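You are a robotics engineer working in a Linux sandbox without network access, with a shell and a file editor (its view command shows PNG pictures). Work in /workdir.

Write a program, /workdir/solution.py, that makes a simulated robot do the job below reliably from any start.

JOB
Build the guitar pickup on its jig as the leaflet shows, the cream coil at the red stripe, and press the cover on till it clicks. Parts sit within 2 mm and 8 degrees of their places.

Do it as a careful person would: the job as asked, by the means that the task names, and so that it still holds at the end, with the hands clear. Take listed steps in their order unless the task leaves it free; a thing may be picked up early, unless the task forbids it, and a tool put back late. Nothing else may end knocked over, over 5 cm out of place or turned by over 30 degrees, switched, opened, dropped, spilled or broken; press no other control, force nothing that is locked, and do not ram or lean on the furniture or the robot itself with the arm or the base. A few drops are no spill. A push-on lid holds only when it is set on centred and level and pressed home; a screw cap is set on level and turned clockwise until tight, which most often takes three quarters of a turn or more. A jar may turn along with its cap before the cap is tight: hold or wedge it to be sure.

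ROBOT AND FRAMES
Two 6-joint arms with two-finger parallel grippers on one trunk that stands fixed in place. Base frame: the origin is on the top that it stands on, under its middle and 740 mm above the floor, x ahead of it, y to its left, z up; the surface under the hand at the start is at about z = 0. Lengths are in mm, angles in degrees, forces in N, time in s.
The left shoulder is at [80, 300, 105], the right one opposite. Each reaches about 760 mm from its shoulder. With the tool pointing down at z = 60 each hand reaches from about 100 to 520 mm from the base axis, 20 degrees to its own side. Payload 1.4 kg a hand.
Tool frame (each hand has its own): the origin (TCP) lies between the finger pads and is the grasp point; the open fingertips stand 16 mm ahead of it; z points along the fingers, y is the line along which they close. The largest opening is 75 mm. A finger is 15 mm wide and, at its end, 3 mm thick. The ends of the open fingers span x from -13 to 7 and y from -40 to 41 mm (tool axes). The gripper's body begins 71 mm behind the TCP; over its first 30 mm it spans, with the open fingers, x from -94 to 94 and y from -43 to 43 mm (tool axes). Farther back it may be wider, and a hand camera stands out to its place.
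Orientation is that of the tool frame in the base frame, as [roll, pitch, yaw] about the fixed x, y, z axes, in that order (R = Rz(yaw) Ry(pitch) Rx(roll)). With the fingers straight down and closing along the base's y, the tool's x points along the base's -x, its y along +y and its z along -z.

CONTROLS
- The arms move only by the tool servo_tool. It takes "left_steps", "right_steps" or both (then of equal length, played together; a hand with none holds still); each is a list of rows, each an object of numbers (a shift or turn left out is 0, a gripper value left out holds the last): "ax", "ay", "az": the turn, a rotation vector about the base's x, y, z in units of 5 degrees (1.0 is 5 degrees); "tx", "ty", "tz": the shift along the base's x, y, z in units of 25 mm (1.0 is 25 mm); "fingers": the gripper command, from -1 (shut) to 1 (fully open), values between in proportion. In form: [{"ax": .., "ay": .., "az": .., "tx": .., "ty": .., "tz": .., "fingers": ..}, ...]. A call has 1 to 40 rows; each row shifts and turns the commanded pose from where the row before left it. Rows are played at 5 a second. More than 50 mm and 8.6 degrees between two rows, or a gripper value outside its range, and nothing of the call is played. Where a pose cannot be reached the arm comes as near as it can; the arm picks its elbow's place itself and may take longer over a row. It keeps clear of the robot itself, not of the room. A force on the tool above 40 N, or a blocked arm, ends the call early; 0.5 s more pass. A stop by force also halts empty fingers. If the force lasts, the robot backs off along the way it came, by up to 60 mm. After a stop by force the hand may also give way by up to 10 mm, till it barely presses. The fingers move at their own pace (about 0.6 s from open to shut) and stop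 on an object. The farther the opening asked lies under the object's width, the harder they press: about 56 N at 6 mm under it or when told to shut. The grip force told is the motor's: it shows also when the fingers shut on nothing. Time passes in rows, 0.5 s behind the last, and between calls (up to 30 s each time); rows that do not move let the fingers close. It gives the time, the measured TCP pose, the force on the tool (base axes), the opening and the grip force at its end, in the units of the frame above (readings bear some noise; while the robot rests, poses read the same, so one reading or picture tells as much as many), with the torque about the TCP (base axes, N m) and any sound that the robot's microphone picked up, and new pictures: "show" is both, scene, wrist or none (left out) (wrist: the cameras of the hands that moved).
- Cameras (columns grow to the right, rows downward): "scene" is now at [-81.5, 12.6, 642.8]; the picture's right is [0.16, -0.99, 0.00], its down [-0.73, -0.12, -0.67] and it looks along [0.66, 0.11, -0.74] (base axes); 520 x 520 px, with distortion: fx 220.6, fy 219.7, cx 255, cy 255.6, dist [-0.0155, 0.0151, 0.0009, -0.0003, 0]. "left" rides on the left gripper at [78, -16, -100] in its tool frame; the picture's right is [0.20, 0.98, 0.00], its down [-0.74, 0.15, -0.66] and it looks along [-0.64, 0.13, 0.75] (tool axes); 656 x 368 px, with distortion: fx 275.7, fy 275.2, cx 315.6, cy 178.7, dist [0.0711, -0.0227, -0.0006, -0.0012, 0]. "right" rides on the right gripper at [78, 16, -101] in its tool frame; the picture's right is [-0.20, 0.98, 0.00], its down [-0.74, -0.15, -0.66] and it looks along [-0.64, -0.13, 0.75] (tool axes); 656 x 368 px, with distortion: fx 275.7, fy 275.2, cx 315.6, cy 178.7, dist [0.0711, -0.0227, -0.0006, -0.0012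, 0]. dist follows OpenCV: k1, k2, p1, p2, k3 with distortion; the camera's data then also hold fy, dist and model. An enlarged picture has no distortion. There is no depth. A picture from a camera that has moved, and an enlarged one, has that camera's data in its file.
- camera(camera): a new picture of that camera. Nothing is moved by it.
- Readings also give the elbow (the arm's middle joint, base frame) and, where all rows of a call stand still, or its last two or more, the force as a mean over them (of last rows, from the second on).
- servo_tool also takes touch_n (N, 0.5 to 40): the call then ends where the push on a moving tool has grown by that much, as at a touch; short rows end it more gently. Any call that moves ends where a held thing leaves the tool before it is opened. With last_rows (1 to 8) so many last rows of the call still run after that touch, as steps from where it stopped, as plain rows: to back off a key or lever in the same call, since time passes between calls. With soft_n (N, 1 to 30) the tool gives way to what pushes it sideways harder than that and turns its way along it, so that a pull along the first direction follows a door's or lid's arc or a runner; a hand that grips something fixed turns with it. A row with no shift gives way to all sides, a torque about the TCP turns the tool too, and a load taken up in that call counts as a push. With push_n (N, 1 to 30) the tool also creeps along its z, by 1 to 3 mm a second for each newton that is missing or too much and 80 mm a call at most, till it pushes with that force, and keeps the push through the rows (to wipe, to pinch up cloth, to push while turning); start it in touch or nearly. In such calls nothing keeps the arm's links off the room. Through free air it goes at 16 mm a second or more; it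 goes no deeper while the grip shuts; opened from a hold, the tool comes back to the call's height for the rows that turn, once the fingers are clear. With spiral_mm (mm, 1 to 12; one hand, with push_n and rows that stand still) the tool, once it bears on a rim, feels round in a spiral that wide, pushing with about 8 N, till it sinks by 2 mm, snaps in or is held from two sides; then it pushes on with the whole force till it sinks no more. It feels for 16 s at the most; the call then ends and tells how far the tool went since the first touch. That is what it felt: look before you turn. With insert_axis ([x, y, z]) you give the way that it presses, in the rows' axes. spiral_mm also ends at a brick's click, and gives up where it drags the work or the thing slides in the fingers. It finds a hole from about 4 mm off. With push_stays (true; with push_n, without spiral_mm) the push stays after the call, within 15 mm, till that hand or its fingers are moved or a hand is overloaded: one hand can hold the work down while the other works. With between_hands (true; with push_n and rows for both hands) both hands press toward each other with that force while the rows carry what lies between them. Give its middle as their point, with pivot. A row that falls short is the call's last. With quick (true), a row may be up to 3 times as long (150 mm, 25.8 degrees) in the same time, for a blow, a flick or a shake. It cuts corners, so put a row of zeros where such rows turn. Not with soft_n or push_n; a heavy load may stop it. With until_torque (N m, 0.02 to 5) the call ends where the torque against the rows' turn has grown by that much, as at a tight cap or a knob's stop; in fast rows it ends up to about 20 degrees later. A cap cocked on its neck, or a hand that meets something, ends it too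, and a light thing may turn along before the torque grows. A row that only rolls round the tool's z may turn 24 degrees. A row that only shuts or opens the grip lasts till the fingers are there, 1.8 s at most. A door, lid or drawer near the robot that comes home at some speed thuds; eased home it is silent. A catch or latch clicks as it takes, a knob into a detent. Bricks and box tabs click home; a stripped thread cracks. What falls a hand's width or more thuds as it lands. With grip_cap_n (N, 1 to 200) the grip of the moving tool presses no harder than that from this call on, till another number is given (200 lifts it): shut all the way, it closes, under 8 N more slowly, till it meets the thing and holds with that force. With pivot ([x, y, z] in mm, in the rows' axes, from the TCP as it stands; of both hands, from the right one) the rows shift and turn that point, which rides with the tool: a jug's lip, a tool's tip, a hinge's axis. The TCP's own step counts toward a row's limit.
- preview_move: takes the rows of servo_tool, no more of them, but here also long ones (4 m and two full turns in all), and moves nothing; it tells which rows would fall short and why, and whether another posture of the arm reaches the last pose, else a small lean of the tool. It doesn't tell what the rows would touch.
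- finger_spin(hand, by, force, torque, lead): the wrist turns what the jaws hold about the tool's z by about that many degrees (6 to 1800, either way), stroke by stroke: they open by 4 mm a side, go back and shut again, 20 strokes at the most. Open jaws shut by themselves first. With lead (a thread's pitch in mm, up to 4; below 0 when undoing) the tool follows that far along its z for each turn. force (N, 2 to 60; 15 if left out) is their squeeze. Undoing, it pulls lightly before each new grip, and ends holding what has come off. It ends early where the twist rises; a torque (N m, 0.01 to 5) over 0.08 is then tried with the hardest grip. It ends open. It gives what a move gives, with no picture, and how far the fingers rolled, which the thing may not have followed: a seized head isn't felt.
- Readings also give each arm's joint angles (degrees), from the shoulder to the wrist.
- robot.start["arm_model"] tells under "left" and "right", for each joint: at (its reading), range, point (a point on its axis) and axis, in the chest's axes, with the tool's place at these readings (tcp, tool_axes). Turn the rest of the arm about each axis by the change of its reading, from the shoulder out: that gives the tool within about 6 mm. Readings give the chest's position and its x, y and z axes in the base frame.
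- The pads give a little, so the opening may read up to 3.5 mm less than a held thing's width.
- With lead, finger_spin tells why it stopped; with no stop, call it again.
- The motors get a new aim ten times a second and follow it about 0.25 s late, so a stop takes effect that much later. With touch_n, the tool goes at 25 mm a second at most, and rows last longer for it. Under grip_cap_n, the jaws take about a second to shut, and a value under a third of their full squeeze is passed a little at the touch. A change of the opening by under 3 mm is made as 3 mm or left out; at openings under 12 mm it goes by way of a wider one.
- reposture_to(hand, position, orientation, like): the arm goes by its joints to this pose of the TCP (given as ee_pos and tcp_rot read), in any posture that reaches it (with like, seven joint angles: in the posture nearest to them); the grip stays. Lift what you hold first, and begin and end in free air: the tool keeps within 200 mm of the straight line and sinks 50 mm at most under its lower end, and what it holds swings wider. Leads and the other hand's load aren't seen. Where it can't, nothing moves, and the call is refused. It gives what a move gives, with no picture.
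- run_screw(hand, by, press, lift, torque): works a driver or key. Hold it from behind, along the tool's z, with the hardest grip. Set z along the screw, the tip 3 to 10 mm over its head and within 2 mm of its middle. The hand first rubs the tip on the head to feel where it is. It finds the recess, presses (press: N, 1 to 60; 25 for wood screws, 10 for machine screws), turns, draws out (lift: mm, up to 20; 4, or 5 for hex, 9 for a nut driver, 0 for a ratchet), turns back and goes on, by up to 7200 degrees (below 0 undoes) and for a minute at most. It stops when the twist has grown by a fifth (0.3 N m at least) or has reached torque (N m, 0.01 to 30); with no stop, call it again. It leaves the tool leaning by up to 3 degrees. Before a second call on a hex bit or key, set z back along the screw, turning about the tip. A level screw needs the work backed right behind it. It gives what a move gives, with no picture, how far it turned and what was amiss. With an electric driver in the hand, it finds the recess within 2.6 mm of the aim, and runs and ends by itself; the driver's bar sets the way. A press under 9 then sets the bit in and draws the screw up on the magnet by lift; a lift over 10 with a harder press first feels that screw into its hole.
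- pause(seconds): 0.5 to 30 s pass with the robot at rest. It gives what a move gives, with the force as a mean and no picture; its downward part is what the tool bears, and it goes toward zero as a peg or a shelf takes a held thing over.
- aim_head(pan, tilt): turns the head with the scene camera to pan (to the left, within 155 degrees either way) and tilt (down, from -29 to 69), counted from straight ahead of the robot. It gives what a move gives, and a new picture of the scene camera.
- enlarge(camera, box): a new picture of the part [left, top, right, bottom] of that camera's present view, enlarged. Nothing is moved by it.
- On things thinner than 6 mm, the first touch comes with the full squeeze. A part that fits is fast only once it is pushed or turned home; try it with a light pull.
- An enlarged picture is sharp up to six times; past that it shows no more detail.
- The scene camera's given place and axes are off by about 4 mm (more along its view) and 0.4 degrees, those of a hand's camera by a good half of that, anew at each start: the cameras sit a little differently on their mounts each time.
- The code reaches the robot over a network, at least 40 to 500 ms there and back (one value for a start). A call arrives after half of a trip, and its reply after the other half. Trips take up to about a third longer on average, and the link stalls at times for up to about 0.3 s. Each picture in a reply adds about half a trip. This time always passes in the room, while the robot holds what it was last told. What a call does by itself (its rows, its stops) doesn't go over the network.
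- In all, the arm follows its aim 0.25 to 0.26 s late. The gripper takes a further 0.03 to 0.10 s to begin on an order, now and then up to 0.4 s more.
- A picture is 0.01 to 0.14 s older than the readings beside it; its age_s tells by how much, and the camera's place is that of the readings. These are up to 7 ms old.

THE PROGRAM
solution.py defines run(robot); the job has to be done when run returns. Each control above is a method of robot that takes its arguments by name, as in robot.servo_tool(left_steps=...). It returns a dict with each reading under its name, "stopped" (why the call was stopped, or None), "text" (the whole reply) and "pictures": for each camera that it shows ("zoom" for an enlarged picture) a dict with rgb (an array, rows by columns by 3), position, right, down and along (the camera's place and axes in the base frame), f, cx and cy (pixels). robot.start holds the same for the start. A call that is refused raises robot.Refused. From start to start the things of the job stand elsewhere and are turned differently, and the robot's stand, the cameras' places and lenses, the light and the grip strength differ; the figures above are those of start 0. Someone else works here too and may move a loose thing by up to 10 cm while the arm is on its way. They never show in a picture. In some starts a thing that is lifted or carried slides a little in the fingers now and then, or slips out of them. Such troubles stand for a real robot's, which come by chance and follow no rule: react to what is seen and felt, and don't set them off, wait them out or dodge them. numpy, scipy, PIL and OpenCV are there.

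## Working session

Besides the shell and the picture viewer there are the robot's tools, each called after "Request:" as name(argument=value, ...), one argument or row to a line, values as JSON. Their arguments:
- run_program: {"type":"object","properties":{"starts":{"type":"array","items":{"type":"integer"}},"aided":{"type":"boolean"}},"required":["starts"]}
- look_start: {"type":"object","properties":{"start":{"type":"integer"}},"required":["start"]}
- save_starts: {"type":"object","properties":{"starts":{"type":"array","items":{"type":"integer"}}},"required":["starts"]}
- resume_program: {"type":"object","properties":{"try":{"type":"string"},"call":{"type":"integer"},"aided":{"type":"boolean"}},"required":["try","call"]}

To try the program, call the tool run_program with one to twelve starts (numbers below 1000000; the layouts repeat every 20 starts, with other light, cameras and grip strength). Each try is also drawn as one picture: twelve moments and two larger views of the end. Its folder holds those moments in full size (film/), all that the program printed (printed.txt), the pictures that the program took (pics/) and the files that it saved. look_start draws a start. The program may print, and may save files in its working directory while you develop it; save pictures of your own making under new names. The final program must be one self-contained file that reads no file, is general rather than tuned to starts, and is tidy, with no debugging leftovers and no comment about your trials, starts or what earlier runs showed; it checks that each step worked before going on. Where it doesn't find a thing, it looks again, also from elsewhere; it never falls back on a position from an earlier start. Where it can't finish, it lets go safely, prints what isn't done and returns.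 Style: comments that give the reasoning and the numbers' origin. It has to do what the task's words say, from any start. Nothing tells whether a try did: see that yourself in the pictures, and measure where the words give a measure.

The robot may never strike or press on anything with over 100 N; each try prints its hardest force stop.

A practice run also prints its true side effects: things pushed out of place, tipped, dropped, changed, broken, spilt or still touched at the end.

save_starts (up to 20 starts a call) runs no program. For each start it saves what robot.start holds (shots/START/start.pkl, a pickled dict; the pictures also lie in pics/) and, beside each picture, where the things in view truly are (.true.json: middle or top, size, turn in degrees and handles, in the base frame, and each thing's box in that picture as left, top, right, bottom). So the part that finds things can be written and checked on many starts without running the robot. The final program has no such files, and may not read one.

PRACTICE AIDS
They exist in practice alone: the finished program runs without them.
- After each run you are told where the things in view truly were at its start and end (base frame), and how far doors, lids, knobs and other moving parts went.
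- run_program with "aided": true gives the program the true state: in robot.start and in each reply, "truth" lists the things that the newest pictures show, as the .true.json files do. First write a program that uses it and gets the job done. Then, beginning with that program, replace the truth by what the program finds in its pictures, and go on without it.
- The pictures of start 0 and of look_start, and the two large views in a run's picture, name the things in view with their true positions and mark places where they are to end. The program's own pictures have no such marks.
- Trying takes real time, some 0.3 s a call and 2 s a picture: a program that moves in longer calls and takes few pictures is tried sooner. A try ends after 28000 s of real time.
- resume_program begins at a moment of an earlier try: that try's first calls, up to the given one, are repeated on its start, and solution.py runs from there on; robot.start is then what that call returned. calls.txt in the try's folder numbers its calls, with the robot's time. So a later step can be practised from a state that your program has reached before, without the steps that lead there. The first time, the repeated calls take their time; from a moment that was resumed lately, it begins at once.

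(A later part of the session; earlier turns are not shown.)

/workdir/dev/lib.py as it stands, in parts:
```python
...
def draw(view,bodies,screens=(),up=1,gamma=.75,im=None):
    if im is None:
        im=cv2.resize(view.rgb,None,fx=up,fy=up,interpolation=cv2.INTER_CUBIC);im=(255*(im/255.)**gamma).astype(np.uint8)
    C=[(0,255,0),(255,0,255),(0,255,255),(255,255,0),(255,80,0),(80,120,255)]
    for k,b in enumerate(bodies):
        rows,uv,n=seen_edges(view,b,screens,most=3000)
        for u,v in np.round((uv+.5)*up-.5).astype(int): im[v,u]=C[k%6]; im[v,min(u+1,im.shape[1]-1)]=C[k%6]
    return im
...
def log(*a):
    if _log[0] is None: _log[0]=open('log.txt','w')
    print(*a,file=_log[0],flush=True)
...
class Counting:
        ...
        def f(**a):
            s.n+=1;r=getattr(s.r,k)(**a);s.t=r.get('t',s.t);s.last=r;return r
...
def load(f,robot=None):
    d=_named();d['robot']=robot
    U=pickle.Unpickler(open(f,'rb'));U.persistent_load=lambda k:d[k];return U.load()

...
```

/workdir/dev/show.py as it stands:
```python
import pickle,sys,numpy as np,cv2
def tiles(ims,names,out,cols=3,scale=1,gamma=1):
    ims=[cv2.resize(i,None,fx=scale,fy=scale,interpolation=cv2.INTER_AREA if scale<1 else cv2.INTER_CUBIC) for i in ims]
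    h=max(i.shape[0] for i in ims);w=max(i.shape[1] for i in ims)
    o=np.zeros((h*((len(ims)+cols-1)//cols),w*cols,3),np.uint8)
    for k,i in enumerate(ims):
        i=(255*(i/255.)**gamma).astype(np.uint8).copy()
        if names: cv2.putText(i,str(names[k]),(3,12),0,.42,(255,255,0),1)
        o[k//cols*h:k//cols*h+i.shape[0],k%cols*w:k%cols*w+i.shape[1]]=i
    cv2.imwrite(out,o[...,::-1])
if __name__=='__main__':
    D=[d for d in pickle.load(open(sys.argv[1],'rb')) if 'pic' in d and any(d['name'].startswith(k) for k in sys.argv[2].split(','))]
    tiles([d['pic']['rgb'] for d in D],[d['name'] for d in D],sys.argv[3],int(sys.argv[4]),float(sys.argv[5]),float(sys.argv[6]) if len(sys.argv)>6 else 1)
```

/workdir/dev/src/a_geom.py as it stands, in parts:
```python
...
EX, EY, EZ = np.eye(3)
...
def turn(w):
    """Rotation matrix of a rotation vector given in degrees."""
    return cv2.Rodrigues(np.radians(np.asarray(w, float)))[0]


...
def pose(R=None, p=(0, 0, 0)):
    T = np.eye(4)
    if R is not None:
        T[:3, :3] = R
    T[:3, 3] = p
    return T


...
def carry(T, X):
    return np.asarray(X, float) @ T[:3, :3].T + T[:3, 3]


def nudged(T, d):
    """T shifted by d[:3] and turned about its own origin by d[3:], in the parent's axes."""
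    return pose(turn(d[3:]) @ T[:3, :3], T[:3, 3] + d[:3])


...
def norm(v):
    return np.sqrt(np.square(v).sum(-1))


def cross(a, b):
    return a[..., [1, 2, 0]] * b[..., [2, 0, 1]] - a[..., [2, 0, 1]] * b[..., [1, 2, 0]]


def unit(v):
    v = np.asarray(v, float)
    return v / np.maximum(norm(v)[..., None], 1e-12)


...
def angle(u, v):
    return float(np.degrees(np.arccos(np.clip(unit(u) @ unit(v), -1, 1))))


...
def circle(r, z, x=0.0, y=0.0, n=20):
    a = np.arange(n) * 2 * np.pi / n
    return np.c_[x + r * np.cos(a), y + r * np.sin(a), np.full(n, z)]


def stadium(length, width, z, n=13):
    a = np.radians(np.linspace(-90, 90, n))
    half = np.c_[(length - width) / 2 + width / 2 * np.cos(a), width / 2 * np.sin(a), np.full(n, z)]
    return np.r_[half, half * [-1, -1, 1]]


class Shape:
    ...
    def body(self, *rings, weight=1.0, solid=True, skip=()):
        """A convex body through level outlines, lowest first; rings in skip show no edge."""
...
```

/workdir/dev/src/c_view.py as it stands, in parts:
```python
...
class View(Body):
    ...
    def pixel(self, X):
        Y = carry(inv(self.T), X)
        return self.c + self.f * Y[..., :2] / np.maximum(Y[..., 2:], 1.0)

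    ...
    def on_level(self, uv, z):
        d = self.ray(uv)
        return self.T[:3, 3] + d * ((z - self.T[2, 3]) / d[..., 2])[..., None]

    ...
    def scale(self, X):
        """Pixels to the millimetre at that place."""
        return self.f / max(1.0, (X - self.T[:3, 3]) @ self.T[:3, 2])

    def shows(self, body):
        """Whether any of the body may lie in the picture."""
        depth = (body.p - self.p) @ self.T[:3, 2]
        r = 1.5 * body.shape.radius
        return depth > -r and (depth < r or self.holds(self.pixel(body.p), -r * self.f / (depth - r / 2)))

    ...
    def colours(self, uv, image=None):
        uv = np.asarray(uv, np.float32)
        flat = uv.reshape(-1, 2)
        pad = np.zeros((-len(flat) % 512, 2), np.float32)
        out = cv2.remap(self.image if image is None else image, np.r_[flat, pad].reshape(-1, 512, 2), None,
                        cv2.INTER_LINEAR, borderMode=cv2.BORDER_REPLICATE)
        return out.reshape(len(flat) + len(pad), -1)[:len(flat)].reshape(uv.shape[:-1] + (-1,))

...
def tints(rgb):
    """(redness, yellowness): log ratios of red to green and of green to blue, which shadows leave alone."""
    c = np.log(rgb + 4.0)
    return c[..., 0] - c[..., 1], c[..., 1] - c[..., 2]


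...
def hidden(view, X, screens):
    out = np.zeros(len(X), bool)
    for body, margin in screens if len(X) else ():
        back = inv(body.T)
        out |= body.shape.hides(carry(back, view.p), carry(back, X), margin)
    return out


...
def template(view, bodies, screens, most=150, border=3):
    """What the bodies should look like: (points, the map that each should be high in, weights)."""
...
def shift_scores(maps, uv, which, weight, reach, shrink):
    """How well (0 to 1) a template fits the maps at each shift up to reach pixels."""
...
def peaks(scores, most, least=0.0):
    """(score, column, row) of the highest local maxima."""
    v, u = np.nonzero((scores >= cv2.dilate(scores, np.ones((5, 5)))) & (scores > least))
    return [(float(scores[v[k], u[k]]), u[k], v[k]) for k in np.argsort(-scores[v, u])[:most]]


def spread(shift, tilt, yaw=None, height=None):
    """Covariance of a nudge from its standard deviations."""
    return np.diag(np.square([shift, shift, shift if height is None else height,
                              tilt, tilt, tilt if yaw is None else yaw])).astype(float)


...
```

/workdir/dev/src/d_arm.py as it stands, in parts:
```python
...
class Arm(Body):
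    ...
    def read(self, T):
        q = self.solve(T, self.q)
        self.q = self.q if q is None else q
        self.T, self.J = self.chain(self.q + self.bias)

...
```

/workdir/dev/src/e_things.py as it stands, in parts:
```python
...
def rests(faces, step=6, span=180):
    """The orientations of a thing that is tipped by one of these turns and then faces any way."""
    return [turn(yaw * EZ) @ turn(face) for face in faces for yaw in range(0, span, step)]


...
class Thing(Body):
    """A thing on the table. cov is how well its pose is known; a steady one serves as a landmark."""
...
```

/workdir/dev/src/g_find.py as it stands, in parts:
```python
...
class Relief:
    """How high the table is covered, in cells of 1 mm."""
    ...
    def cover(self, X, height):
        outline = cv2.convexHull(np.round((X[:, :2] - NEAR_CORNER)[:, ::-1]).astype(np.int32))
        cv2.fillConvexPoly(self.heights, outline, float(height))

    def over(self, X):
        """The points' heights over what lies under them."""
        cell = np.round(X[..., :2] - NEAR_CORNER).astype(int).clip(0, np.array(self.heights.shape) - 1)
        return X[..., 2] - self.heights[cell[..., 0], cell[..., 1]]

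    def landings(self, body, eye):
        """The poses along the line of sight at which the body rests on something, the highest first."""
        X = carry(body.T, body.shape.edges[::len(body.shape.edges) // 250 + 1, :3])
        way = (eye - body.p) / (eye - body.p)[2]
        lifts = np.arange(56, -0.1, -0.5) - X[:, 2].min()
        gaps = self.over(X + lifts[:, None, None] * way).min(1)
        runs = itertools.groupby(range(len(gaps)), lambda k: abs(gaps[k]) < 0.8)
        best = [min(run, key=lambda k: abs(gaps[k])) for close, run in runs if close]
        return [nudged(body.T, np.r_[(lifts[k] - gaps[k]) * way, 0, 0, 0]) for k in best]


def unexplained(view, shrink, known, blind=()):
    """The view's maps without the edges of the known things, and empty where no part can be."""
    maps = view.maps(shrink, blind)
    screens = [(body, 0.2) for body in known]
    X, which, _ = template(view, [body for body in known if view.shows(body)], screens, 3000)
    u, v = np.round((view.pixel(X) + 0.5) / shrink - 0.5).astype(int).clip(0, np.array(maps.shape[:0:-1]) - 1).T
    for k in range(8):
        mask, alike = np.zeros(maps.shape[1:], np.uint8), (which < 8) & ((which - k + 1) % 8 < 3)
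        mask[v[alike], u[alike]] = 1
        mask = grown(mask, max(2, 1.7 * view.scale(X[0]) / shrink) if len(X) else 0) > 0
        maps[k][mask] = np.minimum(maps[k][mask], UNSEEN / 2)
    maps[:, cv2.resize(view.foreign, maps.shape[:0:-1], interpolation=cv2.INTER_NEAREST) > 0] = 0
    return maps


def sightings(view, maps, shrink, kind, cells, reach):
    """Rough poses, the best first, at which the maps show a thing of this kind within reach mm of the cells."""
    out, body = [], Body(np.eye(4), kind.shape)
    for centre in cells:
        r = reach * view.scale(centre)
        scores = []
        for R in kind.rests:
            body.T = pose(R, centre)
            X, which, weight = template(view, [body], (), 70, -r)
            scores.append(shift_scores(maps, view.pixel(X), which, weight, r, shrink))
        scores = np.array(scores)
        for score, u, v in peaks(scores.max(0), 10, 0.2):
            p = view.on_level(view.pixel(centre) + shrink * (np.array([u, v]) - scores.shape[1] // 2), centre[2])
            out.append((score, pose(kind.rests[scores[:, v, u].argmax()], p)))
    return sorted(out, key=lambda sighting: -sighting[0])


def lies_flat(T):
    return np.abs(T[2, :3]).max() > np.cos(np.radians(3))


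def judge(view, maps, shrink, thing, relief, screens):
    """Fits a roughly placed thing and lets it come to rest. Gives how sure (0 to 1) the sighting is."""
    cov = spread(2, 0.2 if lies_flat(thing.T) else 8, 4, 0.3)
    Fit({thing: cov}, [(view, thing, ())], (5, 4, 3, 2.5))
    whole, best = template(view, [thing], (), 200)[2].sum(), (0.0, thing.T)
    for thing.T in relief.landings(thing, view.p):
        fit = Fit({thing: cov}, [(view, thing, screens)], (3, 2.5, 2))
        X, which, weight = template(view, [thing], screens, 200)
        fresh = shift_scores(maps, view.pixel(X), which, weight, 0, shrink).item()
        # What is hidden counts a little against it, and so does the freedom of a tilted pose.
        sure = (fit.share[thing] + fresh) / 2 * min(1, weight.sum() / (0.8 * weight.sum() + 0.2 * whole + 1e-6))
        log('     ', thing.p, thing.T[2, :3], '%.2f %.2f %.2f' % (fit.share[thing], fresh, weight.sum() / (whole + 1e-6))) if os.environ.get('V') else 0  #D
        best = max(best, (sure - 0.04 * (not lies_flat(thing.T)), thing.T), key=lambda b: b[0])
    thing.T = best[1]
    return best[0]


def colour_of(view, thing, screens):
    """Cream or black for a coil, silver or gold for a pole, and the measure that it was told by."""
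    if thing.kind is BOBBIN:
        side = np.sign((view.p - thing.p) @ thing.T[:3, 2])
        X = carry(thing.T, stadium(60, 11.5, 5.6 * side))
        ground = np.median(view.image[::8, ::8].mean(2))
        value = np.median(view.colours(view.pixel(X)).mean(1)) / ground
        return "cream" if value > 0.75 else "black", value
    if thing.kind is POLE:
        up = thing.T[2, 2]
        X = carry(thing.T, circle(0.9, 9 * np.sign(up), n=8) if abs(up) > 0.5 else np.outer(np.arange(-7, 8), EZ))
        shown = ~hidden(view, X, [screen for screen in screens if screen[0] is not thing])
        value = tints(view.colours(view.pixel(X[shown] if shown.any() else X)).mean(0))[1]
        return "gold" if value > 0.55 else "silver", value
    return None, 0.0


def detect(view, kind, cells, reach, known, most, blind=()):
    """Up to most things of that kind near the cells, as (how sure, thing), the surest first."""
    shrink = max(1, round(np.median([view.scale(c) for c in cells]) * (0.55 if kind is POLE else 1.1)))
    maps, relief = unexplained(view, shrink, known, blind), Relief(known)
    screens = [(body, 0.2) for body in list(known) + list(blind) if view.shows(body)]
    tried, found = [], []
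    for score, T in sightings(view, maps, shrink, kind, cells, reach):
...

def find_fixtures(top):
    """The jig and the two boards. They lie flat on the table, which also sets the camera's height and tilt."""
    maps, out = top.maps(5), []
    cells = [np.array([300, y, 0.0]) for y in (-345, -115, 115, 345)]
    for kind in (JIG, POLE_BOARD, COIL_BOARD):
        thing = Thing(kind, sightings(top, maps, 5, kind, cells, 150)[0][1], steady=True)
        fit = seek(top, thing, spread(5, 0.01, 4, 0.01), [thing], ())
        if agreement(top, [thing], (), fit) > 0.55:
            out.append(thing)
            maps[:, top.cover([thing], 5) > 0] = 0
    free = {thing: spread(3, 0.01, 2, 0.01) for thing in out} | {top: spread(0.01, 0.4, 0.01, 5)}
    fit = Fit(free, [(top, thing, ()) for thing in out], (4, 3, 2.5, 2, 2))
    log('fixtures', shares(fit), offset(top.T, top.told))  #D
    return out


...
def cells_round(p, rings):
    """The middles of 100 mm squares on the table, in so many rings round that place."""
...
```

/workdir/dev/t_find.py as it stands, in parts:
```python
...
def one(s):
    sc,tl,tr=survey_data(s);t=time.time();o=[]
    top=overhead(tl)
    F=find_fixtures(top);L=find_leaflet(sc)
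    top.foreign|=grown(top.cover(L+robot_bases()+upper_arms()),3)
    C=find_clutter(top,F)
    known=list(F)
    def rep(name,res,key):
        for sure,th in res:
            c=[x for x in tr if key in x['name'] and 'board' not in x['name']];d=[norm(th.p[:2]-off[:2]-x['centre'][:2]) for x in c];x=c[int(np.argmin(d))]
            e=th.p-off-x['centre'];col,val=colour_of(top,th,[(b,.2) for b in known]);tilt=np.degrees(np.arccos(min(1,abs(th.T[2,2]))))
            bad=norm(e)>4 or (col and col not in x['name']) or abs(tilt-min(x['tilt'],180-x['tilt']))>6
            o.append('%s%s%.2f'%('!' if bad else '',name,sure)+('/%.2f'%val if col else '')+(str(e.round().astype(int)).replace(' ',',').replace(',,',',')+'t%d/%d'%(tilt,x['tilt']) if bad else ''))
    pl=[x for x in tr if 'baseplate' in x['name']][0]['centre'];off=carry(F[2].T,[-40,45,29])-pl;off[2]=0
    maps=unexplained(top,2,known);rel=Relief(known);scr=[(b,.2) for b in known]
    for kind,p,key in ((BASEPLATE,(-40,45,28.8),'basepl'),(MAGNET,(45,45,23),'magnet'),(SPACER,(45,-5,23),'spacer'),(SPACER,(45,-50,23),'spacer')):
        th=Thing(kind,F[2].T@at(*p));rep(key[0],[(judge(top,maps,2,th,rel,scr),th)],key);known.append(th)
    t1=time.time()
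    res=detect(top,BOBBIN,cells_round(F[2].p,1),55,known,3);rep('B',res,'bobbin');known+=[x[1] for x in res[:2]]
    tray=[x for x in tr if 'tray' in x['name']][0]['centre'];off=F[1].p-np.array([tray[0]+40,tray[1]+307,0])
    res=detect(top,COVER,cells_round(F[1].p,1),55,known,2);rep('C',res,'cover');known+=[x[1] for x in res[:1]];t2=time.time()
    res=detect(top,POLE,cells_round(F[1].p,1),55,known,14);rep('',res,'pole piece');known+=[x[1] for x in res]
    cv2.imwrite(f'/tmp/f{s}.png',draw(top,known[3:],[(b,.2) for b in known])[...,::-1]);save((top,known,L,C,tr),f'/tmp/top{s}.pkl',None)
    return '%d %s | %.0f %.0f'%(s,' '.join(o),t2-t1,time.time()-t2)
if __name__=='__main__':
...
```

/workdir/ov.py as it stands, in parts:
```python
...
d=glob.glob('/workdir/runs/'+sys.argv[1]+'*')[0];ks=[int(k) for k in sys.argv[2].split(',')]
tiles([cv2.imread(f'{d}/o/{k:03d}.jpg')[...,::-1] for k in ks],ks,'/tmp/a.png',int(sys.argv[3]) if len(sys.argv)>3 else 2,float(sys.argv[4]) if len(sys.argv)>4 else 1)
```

```bash
cd /workdir; python3 - <<'E'
p='dev/src/g_find.py';s=open(p).read()
a=s.index('    def landings');b=s.index('def unexplained')
s=s[:a]+'''    def landings(self, body, eye):
        """The poses along the line of sight at which the body rests on something, the highest first."""
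        X = body.skin()
        way = (eye - body.p) / (eye - body.p)[2]
        lifts = np.arange(56, -0.1, -0.5) - X[:, 2].min()
        gaps = self.over(X + lifts[:, None, None] * way).min(1)
        runs = itertools.groupby(range(len(gaps)), lambda k: abs(gaps[k]) < 0.8)
        best = [min(run, key=lambda k: abs(gaps[k])) for close, run in runs if close]
        return [nudged(body.T, np.r_[(lifts[k] - gaps[k]) * way, 0, 0, 0]) for k in best]

    def bears(self, body):
        """Whether the body's middle lies over or between the places where it touches something."""
        X = body.skin()
        slack = 0.6 + 0.06 * body.shape.radius   # what an error of 3.5 degrees makes
        touching = np.min([self.over(X + d) for d in circle(2.5, 0, n=6)], axis=0) < slack
        hull = cv2.convexHull(X[touching, :2].astype(np.float32)) if touching.any() else None
        return hull is not None and cv2.pointPolygonTest(hull, tuple(body.p[:2].tolist()), True) > -slack / 2


'''+s[b:]
a=s.index('def judge');b=s.index('def find_fixtures')
s=s[:a]+'''def judge(view, maps, shrink, thing, relief, screens):
    """Fits a roughly placed thing and lets it come to rest. Gives how sure (0 to 1) the sighting is."""
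    flat = lies_flat(thing.T)
    cov = spread(2, 0.2 if flat else 8, 4, 0.3)
    Fit({thing: cov}, [(view, thing, ())], (5, 4, 3, 2.5) if flat else (7, 6, 5, 4, 3, 2.5))
    whole, best = template(view, [thing], (), 200)[2].sum(), (0.0, thing.T)
    for thing.T in relief.landings(thing, view.p):
        fit = Fit({thing: cov}, [(view, thing, screens)], (3, 2.5, 2))
        X, which, weight = template(view, [thing], screens, 200)
        fresh = shift_scores(maps, view.pixel(X), which, weight, 0, shrink).item()
        # What is hidden counts a little against it, and so does the freedom of a tilted pose.
        sure = (fit.share[thing] + fresh) / 2 * min(1, weight.sum() / (0.85 * weight.sum() + 0.15 * whole + 1e-6))
        sure -= (0 if flat else 0.1 if thing.kind is POLE else 0.02) + 0.15 * (not relief.bears(thing))
        log('     ', thing.p, thing.T[2, :3], '%.2f %.2f %.2f' % (fit.share[thing], fresh, weight.sum() / (whole + 1e-6)), relief.bears(thing), '%.2f' % sure) if os.environ.get('V') else 0  #D
        best = max(best, (sure, thing.T), key=lambda b: b[0])
    thing.T = best[1]
    return best[0]


def colour_of(view, thing, screens):
    """Cream or black for a coil, silver or gold for a pole, and the measure that it was told by."""
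    if thing.kind is BOBBIN:
        side = np.sign((view.p - thing.p) @ thing.T[:3, 2])
        X = carry(thing.T, stadium(60, 11.5, 5.6 * side))
        value = np.median(view.colours(view.pixel(X)).mean(1)) / np.median(view.image[::8, ::8].mean(2))
        return "cream" if value > 0.75 else "black", value
    if thing.kind is POLE:
        up = thing.T[2, 2]
        X = circle(0.9, 9 * np.sign(up), n=8) if abs(up) > 0.7 else np.vstack([circle(1.3, z, n=6) for z in range(-7, 8)])
        X = carry(thing.T, X)
        shown = ~hidden(view, X, [screen for screen in screens if screen[0] is not thing])
        value = np.median(tints(view.colours(view.pixel(X[shown] if shown.any() else X)))[1])
        return "gold" if value > 0.55 else "silver", value
    return None, 0.0


def detect(view, kind, cells, reach, known, most, clutter, blind=()):
    """Up to most things of that kind near the cells, as (how sure, thing), the surest first."""
    shrink = max(1, round(np.median([view.scale(c) for c in cells]) * (0.55 if kind is POLE else 1.1)))
    maps, relief = unexplained(view, shrink, known, blind), Relief(known)
    screens = [(body, 0.2) for body in list(known) + list(blind) if view.shows(body)]
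    found = []
    for _, T in sightings(view, maps, shrink, kind, cells, reach)[:2 * most + 6]:
        # A standing pole looks much like one that lies along the line of sight.
        away = unit((T[:3, 3] - view.p) * [1, 1, 0])
        others = [np.eye(3), np.c_[EZ, cross(away, EZ), away]] if kind is POLE else []
        for R in [T[:3, :3]] + [R for R in others if abs(R[:, 2] @ T[:3, 2]) < 0.995]:
            thing = Thing(kind, pose(R, T[:3, 3]))
            sure = judge(view, maps, shrink, thing, relief, screens)
            # A plug's pin looks like a pole, but has its plug at one end.
            if kind is not POLE or clutter.over(carry(thing.T, np.outer([-11, 0, 11], EZ)) * [1, 1, 0]).min() >= 0:
                found.append((sure, thing))
    out, taken = [], view.cover((), 2)
    for sure, thing in sorted(found, key=lambda f: -f[0]):
        mask = view.cover([thing], 2)
        if len(out) < most and (mask & taken).sum() < 0.2 * mask.sum():
            out.append((sure, thing))
            taken |= mask
    return out


'''+s[b:]
open(p,'w').write(s)
p='dev/src/a_geom.py';s=open(p).read()
s+='''
    def skin(self):
        """Some hundred points on the body's edges and on its solids' upper and lower faces."""
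        E = self.shape.edges
        faces = [V + (V.mean(0) - V) * [k, k, 0] for _, _, V in self.shape.solids[:2] for k in (0.5, 1)]
        return carry(self.T, np.vstack([E[::len(E) // 250 + 1, :3]] + faces))
'''
open(p,'w').write(s)
E
sed -i 's/known,\([0-9]*\));rep/known,\1,C);rep/' dev/t_find.py
export OMP_NUM_THREADS=1 OPENBLAS_NUM_THREADS=1; cd /tmp; time python3 /workdir/dev/t_find.py | sed 's/ b0.* s0\.[0-9]* B/ B/'
```

```text
0 B0.76/1.69 B0.71/0.34 !B0.50/0.72[-71,-33,29]t24/0 C0.91 !C0.40[-150,,28,,10]t89/0 0.83/1.04 0.83/1.05 0.81/1.15 0.80/1.13 0.78/1.10 0.75/0.12 !0.72/1.17[3,0,0]t13/0 !0.38/0.07[,-6,-45,-12]t29/0 !0.36/0.48[,4,-2,0]t0/0 !0.32/0.14[-3,3,7]t28/90 !0.29/0.10[,6,-4,0]t31/0 !0.23/0.39[,11,-20,,0]t0/0 !0.06/0.27[7,2,5]t89/0 !0.00/0.45[,8,12,6]t26/0 | 5 3
1 B0.76/0.43 B0.74/1.78 !B0.35/1.16[,25,-57,,0]t0/0 !C0.48[-5,2,4]t15/15 !C0.32[-120,,87,,12]t89/15 0.83/1.16 0.83/1.10 0.82/1.07 0.70/0.16 0.70/1.19 0.68/1.19 0.68/0.15 0.65/1.17 !0.60/0.15[-4,3,10]t23/0 0.58/0.10 !0.40/0.08[,-6,-61,,0]t32/0 !0.39/0.09[,-6,-26,,0]t29/0 !0.38/0.15[,4,-1,0]t23/0 !0.30/0.51[-2,8,0]t0/0 | 6 2
2 B0.77/0.32 B0.76/1.67 C0.76 !C0.17[-125,109,,21]t89/13 0.85/1.24 0.84/1.20 0.82/1.19 0.82/1.20 0.77/0.07 0.75/0.09 0.73/1.25 0.72/1.22 0.62/0.12 0.57/0.12 !0.37/0.10[,15,-47,-12]t26/0 | 8 4
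3 B0.82/1.94 B0.81/0.29 !B0.46/0.71[,26,-58,,9]t19/90 C0.84 !C0.36[-139,124,,10]t89/0 0.85/1.13 0.84/1.14 0.82/1.14 0.76/1.15 0.67/0.10 0.65/0.10 0.65/0.10 !0.56/1.17[,3,-1,0]t20/0 !0.43/0.80[-4,2,7]t25/90 !0.22/0.02[-4,12,7]t0/90 !0.05/0.35[,3,-9,5]t89/0 !0.04/0.36[,7,-17,,5]t89/0 !0.03/0.35[,3,18,5]t89/0 !0.02/0.35[7,6,5]t89/0 | 7 3
4 B0.86/1.94 B0.73/0.35 !B0.38/0.50[,60,-37,16]t34/0 C0.86 !C0.44[-162,112,,10]t89/0 0.85/1.05 0.83/0.99 !0.82/1.51[,15,-5,-19]t89/0 !0.78/1.57[,15,-4,-19]t89/0 0.76/0.10 0.72/1.05 !0.72/1.14[,0,-67,,0]t0/0 0.69/0.08 !0.38/0.06[,67,-16,,0]t28/0 !0.38/0.13[,5,-1,0]t24/0 !0.32/0.30[,4,-2,0]t0/0 !0.00/0.47[,-7,-29,-6]t27/0 !0.00/0.47[,-7,-37,-6]t27/0 !0.00/0.42[,-6,-43,-6]t0/0 | 5 2
5 B0.80/2.09 B0.67/0.35 !B0.48/1.11[-71,-11,29]t15/0 C0.82 !C0.00[-131,,19,,-7]t89/0 0.80/1.28 0.75/1.39 !0.74/1.45[,12,-12,-19]t89/0 0.73/0.16 0.70/0.20 0.67/1.28 0.66/0.20 0.61/0.20 !0.51/0.15[116,18,-19]t89/0 !0.48/1.35[,1,-1,1]t89/0 !0.38/0.20[,5,-2,0]t31/0 !0.34/0.59[,9,30,-12]t0/0 !0.20/0.58[11,-8,0]t0/0 !0.15/0.44[,6,28,0]t0/0 | 6 2
6 B0.76/0.38 B0.65/1.90 !B0.53/1.05[33,-2,16]t23/0 C0.87 !C0.18[-110,,60,,10]t89/0 0.84/1.00 !0.80/1.32[,5,-5,-7]t89/0 0.78/0.99 0.72/0.07 0.71/0.03 !0.69/0.10[,6,-4,-7]t89/0 0.68/0.80 0.60/1.18 0.59/1.06 0.57/0.01 !0.45/0.32[-2,3,7]t0/0 !0.01/0.34[,-4,-16,-7]t89/0 !0.00/0.33[-4,-5,-7]t89/0 !0.00/0.44[-5,20,-6]t27/0 | 5 2
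7 B0.73/0.38 !B0.49/0.98[,95,-11,16]t21/0 !B0.48/0.60[-14,-93,,1]t18/0 C0.71 !C0.34[-38,95,10]t89/0 0.82/1.14 0.82/1.21 0.80/1.13 0.78/1.06 0.78/0.13 0.66/0.14 !0.46/0.17[,3,-2,0]t21/0 !0.43/0.10[,21,-88,-13]t33/0 !0.23/0.43[,2,-5,0]t0/0 !0.21/0.44[,-4,11,-12]t0/0 !0.03/0.42[-41,29,,5]t89/0 !0.00/0.40[-42,46,,5]t89/0 !0.00/0.41[,-1,-30,,5]t89/0 !0.00/0.44[,-1,-53,,6]t26/0 | 4 2
8 B0.73/0.33 B0.60/1.79 !B0.38/0.53[-101,-147,,2]t23/0 C0.79 !C0.41[-155,113,,10]t89/0 0.83/1.09 0.82/1.06 0.76/1.14 0.70/1.12 0.69/0.10 !0.68/1.00[,3,-1,0]t19/0 0.66/0.14 0.56/0.13 !0.44/0.11[,10,-7,-12]t26/0 !0.33/0.14[,5,-1,0]t28/0 !0.20/0.49[,-8,-23,-12]t0/0 !0.18/0.39[,-5,,4,-12]t0/0 !0.16/0.05[-32,60,-12]t0/0 !0.14/0.40[,-4,-15,-12]t0/0 | 4 2
9 B0.81/0.38 B0.78/1.81 !B0.49/0.54[-75,92,21]t22/17 C0.85 !C0.40[-120,124,,10]t89/0 0.83/1.20 !0.83/1.22[20,24,0]t0/0 0.80/1.06 0.78/1.16 0.73/0.12 !0.72/1.22[,3,-1,0]t18/0 0.70/1.27 !0.39/0.14[,7,-1,-1]t36/0 !0.27/0.01[-40,-47,,0]t0/0 !0.00/0.44[-53,18,,6]t26/0 !0.00/0.45[,-5,-53,-6]t26/0 !0.00/0.48[,-5,-36,-6]t26/0 !0.00/0.43[-52,30,,6]t0/0 !0.00/0.42[,-4,-48,-6]t0/0 | 5 2
10 B0.79/1.78 B0.77/0.15 !B0.49/0.62[,-15,-155,,1]t18/23 C0.82 !C0.18[-141,109,,11]t89/0 0.84/1.25 0.82/1.25 0.81/1.26 0.75/1.22 0.74/1.31 0.69/0.15 0.66/0.15 0.66/0.14 0.57/1.37 0.41/0.07 !0.16/0.40[,2,-27,,0]t0/0 !0.08/0.41[,3,22,5]t89/0 !0.08/0.40[,3,12,5]t89/0 !0.05/0.42[-10,-3,-7]t89/0 | 5 2
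11 B0.77/1.80 B0.76/0.31 !B0.51/0.71[,-20,-173,,3]t20/18 C0.72 !C0.00[-119,-26,,-7]t89/0 0.83/1.13 0.75/1.27 0.71/1.24 0.70/1.17 0.61/0.15 0.61/0.14 !0.52/0.12[,5,-3,0]t32/0 !0.48/1.23[-11,,8,18]t27/90 !0.47/1.22[-2,3,7]t25/90 !0.47/0.15[-5,2,11]t22/0 !0.39/0.06[-10,-55,-1]t33/0 !0.38/0.10[-10,-20,,0]t31/0 !0.26/0.44[12,67,0]t0/0 !0.17/0.44[12,58,0]t0/0 | 5 3
12 b0.68 m0.83 s0.79 s0.79 !B0.81/1.76[-1,1,0]t6/0 B0.76/0.37 C0.86 0.83/1.10 0.83/1.06 0.73/1.12 0.71/0.15 0.63/0.16 0.62/1.19 !0.39/0.32[,-1,-11,-7]t89/0 !0.34/0.12[-28,-37,-12]t26/0 !0.33/0.13[,4,-3,0]t29/0 !0.31/0.38[-10,-34,,0]t0/0 !0.21/0.44[9,0,0]t0/0 !0.15/0.44[9,6,0]t0/0 !0.11/0.43[-12,18,-12]t0/0 !0.01/0.34[-13,,7,-7]t89/0 | 6 2
13 B0.80/0.29 B0.80/1.81 !B0.32/1.18[,14,-142,,4]t0/17 C0.73 !C0.26[-28,89,,9]t89/0 0.84/1.05 0.80/1.17 0.78/1.10 0.75/1.17 0.66/0.09 0.62/0.06 0.62/0.58 !0.61/0.28[,2,-1,0]t30/0 !0.55/0.08[,5,-1,0]t23/0 !0.51/0.11[,7,-1,0]t32/0 !0.33/0.03[,-1,-24,,0]t0/0 !0.23/0.39[,5,-8,0]t0/0 !0.07/0.31[,4,-6,5]t89/0 !0.02/0.35[4,3,5]t89/0 | 6 2
14 B0.79/1.79 B0.75/0.38 !B0.42/0.87[,164,-126,,-9]t89/0 C0.86 !C0.29[-27,178,10]t89/0 0.84/1.11 0.82/1.07 0.82/1.07 !0.80/1.19[,3,-3,-7]t89/0 0.79/1.01 0.72/0.12 0.69/0.12 0.68/0.11 !0.61/1.23[,7,-5,-7]t89/0 !0.50/0.13[-4,4,7]t0/90 0.40/0.20 !0.34/0.05[-38,-61,,0]t31/0 !0.24/0.41[,3,37,0]t0/0 !0.08/0.31[-1,-7,5]t89/0 | 8 5
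15 B0.82/0.39 B0.77/1.94 !B0.40/0.86[57,72,3]t89/0 C0.85 0.82/1.07 0.81/1.11 0.79/1.11 0.71/1.23 0.68/1.29 0.68/0.13 !0.67/1.44[,10,-34,,0]t0/0 0.63/0.13 0.59/0.15 !0.39/0.11[,10,-104,-13]t32/0 !0.33/0.08[,10,-68,-12]t29/0 !0.33/0.17[,4,-2,0]t26/0 !0.20/0.46[,-3,-11,,0]t0/0 !0.06/0.44[,0,10,5]t89/0 | 11 3
16 B0.83/1.99 B0.76/0.30 !C0.64[-9,12,3]t19/4 !C0.17[-109,193,,10]t89/4 0.83/1.29 0.81/1.25 0.80/1.15 0.79/1.19 0.78/1.20 0.69/1.28 0.68/0.10 0.65/0.11 0.62/0.14 !0.58/0.45[,1,-1,-1]t34/0 !0.53/0.15[-1,1,8]t22/0 !0.42/0.08[,37,-31,-12]t33/0 !0.34/0.16[,3,-2,0]t23/0 !0.22/0.48[-34,-54,,0]t0/0 | 8 2
17 B0.83/1.96 B0.79/0.30 C0.80 !C0.21[-121,,68,,8]t0/0 0.79/1.06 0.79/1.17 0.76/1.18 0.76/1.21 0.66/0.14 0.63/0.15 0.61/0.14 0.57/0.14 !0.55/1.26[,8,-5,-7]t89/0 !0.42/0.06[-36,-58,-1]t35/0 !0.40/0.11[-36,-22,,0]t32/0 !0.39/0.16[,3,-3,0]t25/0 !0.27/0.46[-97,33,-2]t24/0 !0.24/0.50[,5,84,7]t0/90 | 5 3
18 B0.81/0.47 B0.74/1.72 !B0.35/0.61[16,38,13]t26/0 C0.87 !C0.30[-98,47,13]t89/14 0.83/1.09 0.81/1.11 0.80/1.06 0.72/1.22 !0.69/1.25[,3,-2,0]t18/0 0.68/0.15 !0.66/0.46[0,0,0]t89/90 !0.42/0.12[-34,-17,,0]t31/0 !0.42/0.09[-34,-53,,0]t32/0 !0.39/0.16[,6,-2,-1]t34/0 !0.00/0.39[-43,-50,12]t89/90 !0.00/0.48[-42,-76,13]t27/90 !0.00/0.47[-42,-60,13]t26/90 !0.00/0.40[-43,-84,13]t89/90 | 5 2
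19 B0.81/0.17 B0.81/1.96 !B0.41/0.68[,-2,-127,,0]t26/0 C0.87 !C0.25[,4,36,10]t89/0 0.80/1.19 0.80/1.13 0.79/1.07 0.78/1.10 0.76/1.25 0.67/0.11 0.66/0.15 0.60/1.19 !0.38/0.39[,4,-5,0]t0/0 !0.36/0.40[4,2,0]t0/0 !0.03/0.41[,2,-31,,5]t89/0 !0.03/0.41[,2,-23,,5]t89/0 | 5 3
real	2m38.603s
user	3m45.860s
sys	0m3.880s
```

```bash
cd /workdir; python3 - <<'E'
p='dev/src/g_find.py';s=open(p).read()
s=s.replace("np.minimum(maps[k][mask], UNSEEN / 2)","np.minimum(maps[k][mask], CHANCE)")
s=s.replace("def unexplained(","CHANCE = 0.3   # how well a model's edges are confirmed in clutter where the thing is not\n\n\ndef unexplained(")
s=s.replace('''        for score, u, v in peaks(scores.max(0), 10, 0.2):
            p = view.on_level(view.pixel(centre) + shrink * (np.array([u, v]) - scores.shape[1] // 2), centre[2])
            out.append((score, pose(kind.rests[scores[:, v, u].argmax()], p)))
    return sorted(out, key=lambda sighting: -sighting[0])
''','''        for score, u, v in peaks(scores.max(0), 60, 0.2):
            p = view.on_level(view.pixel(centre) + shrink * (np.array([u, v]) - scores.shape[1] // 2), centre[2])
            out.append((score, pose(kind.rests[scores[:, v, u].argmax()], p)))
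    kept = []
    for score, T in sorted(out, key=lambda sighting: -sighting[0]):
        # One thing makes many peaks: the best three that lie well apart stand for it.
        apart = norm(np.reshape([other[:3, 3] for other in kept], (-1, 3)) - T[:3, 3])
        if apart.min(initial=99) > 3 and (apart < 1.3 * kind.shape.radius).sum() < (2 if kind is POLE else 4):
            kept.append(T)
    return kept
''').replace("the best three that lie well apart stand for it","the best few stand for it")
s=s.replace("sightings(top, maps, 5, kind, cells, 150)[0][1]","sightings(top, maps, 5, kind, cells, 150)[0]")
s=s.replace('''        hull = cv2.convexHull(X[touching, :2].astype(np.float32)) if touching.any() else None
        return hull is not None and cv2.pointPolygonTest(hull, tuple(body.p[:2].tolist()), True) > -slack / 2
''','''        if not touching.any() or not lies_flat(body.T) and np.ptp(X[touching, 2]) < slack + 1:
            return False
        hull = cv2.convexHull(X[touching, :2].astype(np.float32))
        return cv2.pointPolygonTest(hull, tuple(body.p[:2].tolist()), True) > -slack / 2
''').replace('''between the places where it touches something."""''','''between the places where it touches something; a tilted
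        body needs a prop as well."""''')
s=s.replace('''        sure = (fit.share[thing] + fresh) / 2 * min(1, weight.sum() / (0.85 * weight.sum() + 0.15 * whole + 1e-6))
        sure -= (0 if flat else 0.1 if thing.kind is POLE else 0.02) + 0.15 * (not relief.bears(thing))''','''        sure = CHANCE + ((fit.share[thing] + fresh) / 2 - CHANCE) * weight.sum() / (whole + 1e-6)
        sure -= (0 if flat else 0.08 if thing.kind is POLE else 0.02) + 0.2 * (not relief.bears(thing))''').replace("# What is hidden counts a little against it, and so does the freedom of a tilted pose.","# What is hidden tells nothing either way. A tilted pose is rarer, and freer to fit by chance.")
a=s.index('    for _, T in sightings(view, maps, shrink, kind, cells, reach)');b=s.index('            thing = Thing(kind, pose(R, T[:3, 3]))')
s=s[:a]+'''    for T in sightings(view, maps, shrink, kind, cells, reach)[:3 * most + 9]:
        # A standing pole looks much like one that lies along the line of sight.
        away = unit((T[:3, 3] - view.p) * [1, 1, 0])
        ways = [T[:3, :3]]
        for R in [levelled(T[:3, :3])] + [np.eye(3), np.c_[EZ, cross(away, EZ), away]] * (kind is POLE):
            ways += [R] * all(abs(R[:, 2] @ other[:, 2]) < 0.995 for other in ways)
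        for R in ways:
'''+s[b:]
s=s.replace('''def judge(''','''def levelled(R):
    """R, tipped till the axis that is nearest to upright is quite so."""
    up = R[:, np.abs(R[2]).argmax()]
    up = up * np.sign(up[2])
    return turn(unit(cross(up, EZ)) * angle(up, EZ)) @ R


def judge(''')
open(p,'w').write(s)
p='dev/t_find.py';s=open(p).read()
s=s.replace("            o.append('%s%s","            if bad and sure<.33: continue\n            if not bad: seen.append(x)\n            o.append('%s%s").replace("+('/%.2f'%val if col else '')","+('/%.2f'%val if col and (bad or .3<val<.8 and name=='') else '')").replace("o=[]\n","o=[];seen=[]\n")
s=s.replace("    return '%d %s","    o.append('MISS '+str([(x['name'][0],int(x['centre'][0]-F[1].p[0]),int(x['centre'][1]-F[1].p[1]),int(x['centre'][2])) for x in tr if ('pole piece' in x['name'] and 'board' not in x['name'] or 'bobbin' in x['name'] or 'cover' in x['name']) and x not in seen]).replace(' ',''))\n    return '%d %s").replace("known+=[x[1] for x in res]","known+=[x[1] for x in res if x[0]>.33]")
open(p,'w').write(s)
E
export OMP_NUM_THREADS=1 OPENBLAS_NUM_THREADS=1; cd /tmp; time python3 /workdir/dev/t_find.py 0 1 4 7 9 12 16 18| sed 's/ b0.* s0\.[0-9]* / /; s/0\.\([0-9][0-9]\)/\1/g'
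```

```text
0 B75 B59 !B51/72[-71,-33,29]t24/0 C84 !C41[-150,,28,,10]t89/0 83 83 81 80 78 75 63 62 !57/06[161,29,-19]t89/0 !56/1.27[10,-4,-7]t89/0 !53/08[158,51,-19]t89/0 !44/10[156,68,-19]t89/0 !37/48[,4,-2,0]t0/0 !36/09[,-7,-79,-12]t0/0 MISS [('g',91,-86,9),('s',13,-22,14),('s',-97,-74,9),('s',-93,-50,9)] | 8 3
1 B76 B76 !B36/1.16[,25,-57,,0]t0/0 !C43[-5,2,4]t15/15 !C33[-120,,87,,12]t89/15 83 83 81 70 70 68 68 66 66 !61/15[-4,3,10]t23/0 58 45 !37/08[,-6,-61,,0]t32/0 !36/09[,-6,-26,,0]t29/0 MISS [('s',53,-98,9),('o',93,7,20)] | 8 3
4 B86 B69 !B40/97[,60,-34,16]t34/0 C79 !C46[-162,112,,10]t89/0 85 83 81 77 77 71 70 69 67 63 56 !54/08[,84,-39,-19]t89/0 !47/55[,3,-69,,0]t0/0 !45/06[11,-9,0]t89/90 MISS [] | 5 2
7 B71 !B51/73[,95,-12,15]t21/0 !B48/60[-14,-93,,1]t18/0 C64 !C38[-129,,49,,10]t89/0 82 82 80 78 76 !64/14[-7,6,12]t0/0 63 63 61 61 !44/30[-21,11,-12]t0/0 !41/17[,3,-2,0]t21/0 !40/10[,21,-88,-13]t33/0 !39/44[-25,-9,,0]t0/0 MISS [('c',94,339,6),('s',88,28,9),('s',-47,-100,9),('g',-88,39,9)] | 5 2
9 B81 B79 !B50/54[-75,92,21]t22/17 C77 !C41[113,-23,-2]t89/0 83 !83/1.22[20,24,0]t0/0 80 78 74 71 68 66 62 56 !52/1.22[,3,-1,0]t18/0 !49/20[-1,2,0]t31/0 !38/05[,67,-22,-7]t89/0 !35/31[,6,-14,-7]t89/0 MISS [('g',91,-70,9),('s',-34,-96,9)] | 5 2
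12 B79 B76 !B38/1.13[,-3,-125,,0]t0/0 C77 !C39[-126,,12,,10]t89/0 83 83 74 72 64 61 58 58 55 !42/1.71[-8,5,6]t0/0 !40/32[,-1,-11,-7]t89/0 !39/30[,2,10,-7]t89/0 !36/33[-10,-38,30]t0/0 !36/32[,1,-12,-7]t89/0 MISS [('s',-74,50,21),('g',-21,-85,21),('s',-92,-82,9)] | 5 3
16 B76 B76 !B50/93[,60,-141,,3]t89/0 !C64[-9,12,3]t19/4 !C37[-154,,57,,11]t89/4 83 81 80 79 78 68 65 64 63 62 54 !52/10[123,-51,-19]t89/0 !50/20[,69,-27,,5]t89/0 !50/15[-1,1,8]t22/0 MISS [('o',77,-94,21),('s',-13,64,21)] | 8 3
18 B81 B75 !B37/1.14[18,37,12]t0/0 C87 83 81 80 73 69 68 60 55 55 !52/10[,91,-39,-19]t89/0 51 !49/1.23[,6,-5,-7]t89/0 !48/08[20,-4,-7]t89/0 !46/10[,87,-83,-19]t89/0 MISS [('g',-43,104,2),('g',-9,-99,9)] | 7 3
real	1m4.809s
user	1m36.188s
sys	0m1.780s
```

```bash
cd /workdir; cat > /tmp/t.py <<'E'
import sys; sys.path.insert(0,'/workdir/dev')
from lib import *
ims=[]
for s in (0,12):
    top,known,L,C,tr=load(f'/tmp/top{s}.pkl');K=[k for k in known if k.kind is not POLE]
    maps=unexplained(top,1,K)
    S=sightings(top,maps,1,POLE,cells_round(K[1].p,1),55);print(len(S))
    im=(255*(top.rgb/255.)**.75).astype(np.uint8).copy();m=np.dstack([maps[:8].max(0)*255]*3).astype(np.uint8)
    for k,T in enumerate(S[:50]):
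        u,v=top.pixel(T[:3,3]).astype(int);cv2.putText(m,str(k),(u+4,v),0,.4,(255,255,0));cv2.circle(m,(u,v),2,(255,0,0),-1)
    im=draw(top,[k for k in known if k.kind is POLE],im=im)
    u,v=top.pixel(K[1].p).astype(int)
    ims+=[x[v-260:v+230,u-240:u+300] for x in (im,m)]
tiles(ims,'abcd','/tmp/a.png',2,1.2)
E
rm /tmp/a.png; python3 /tmp/t.py
```

```text
147
141
```

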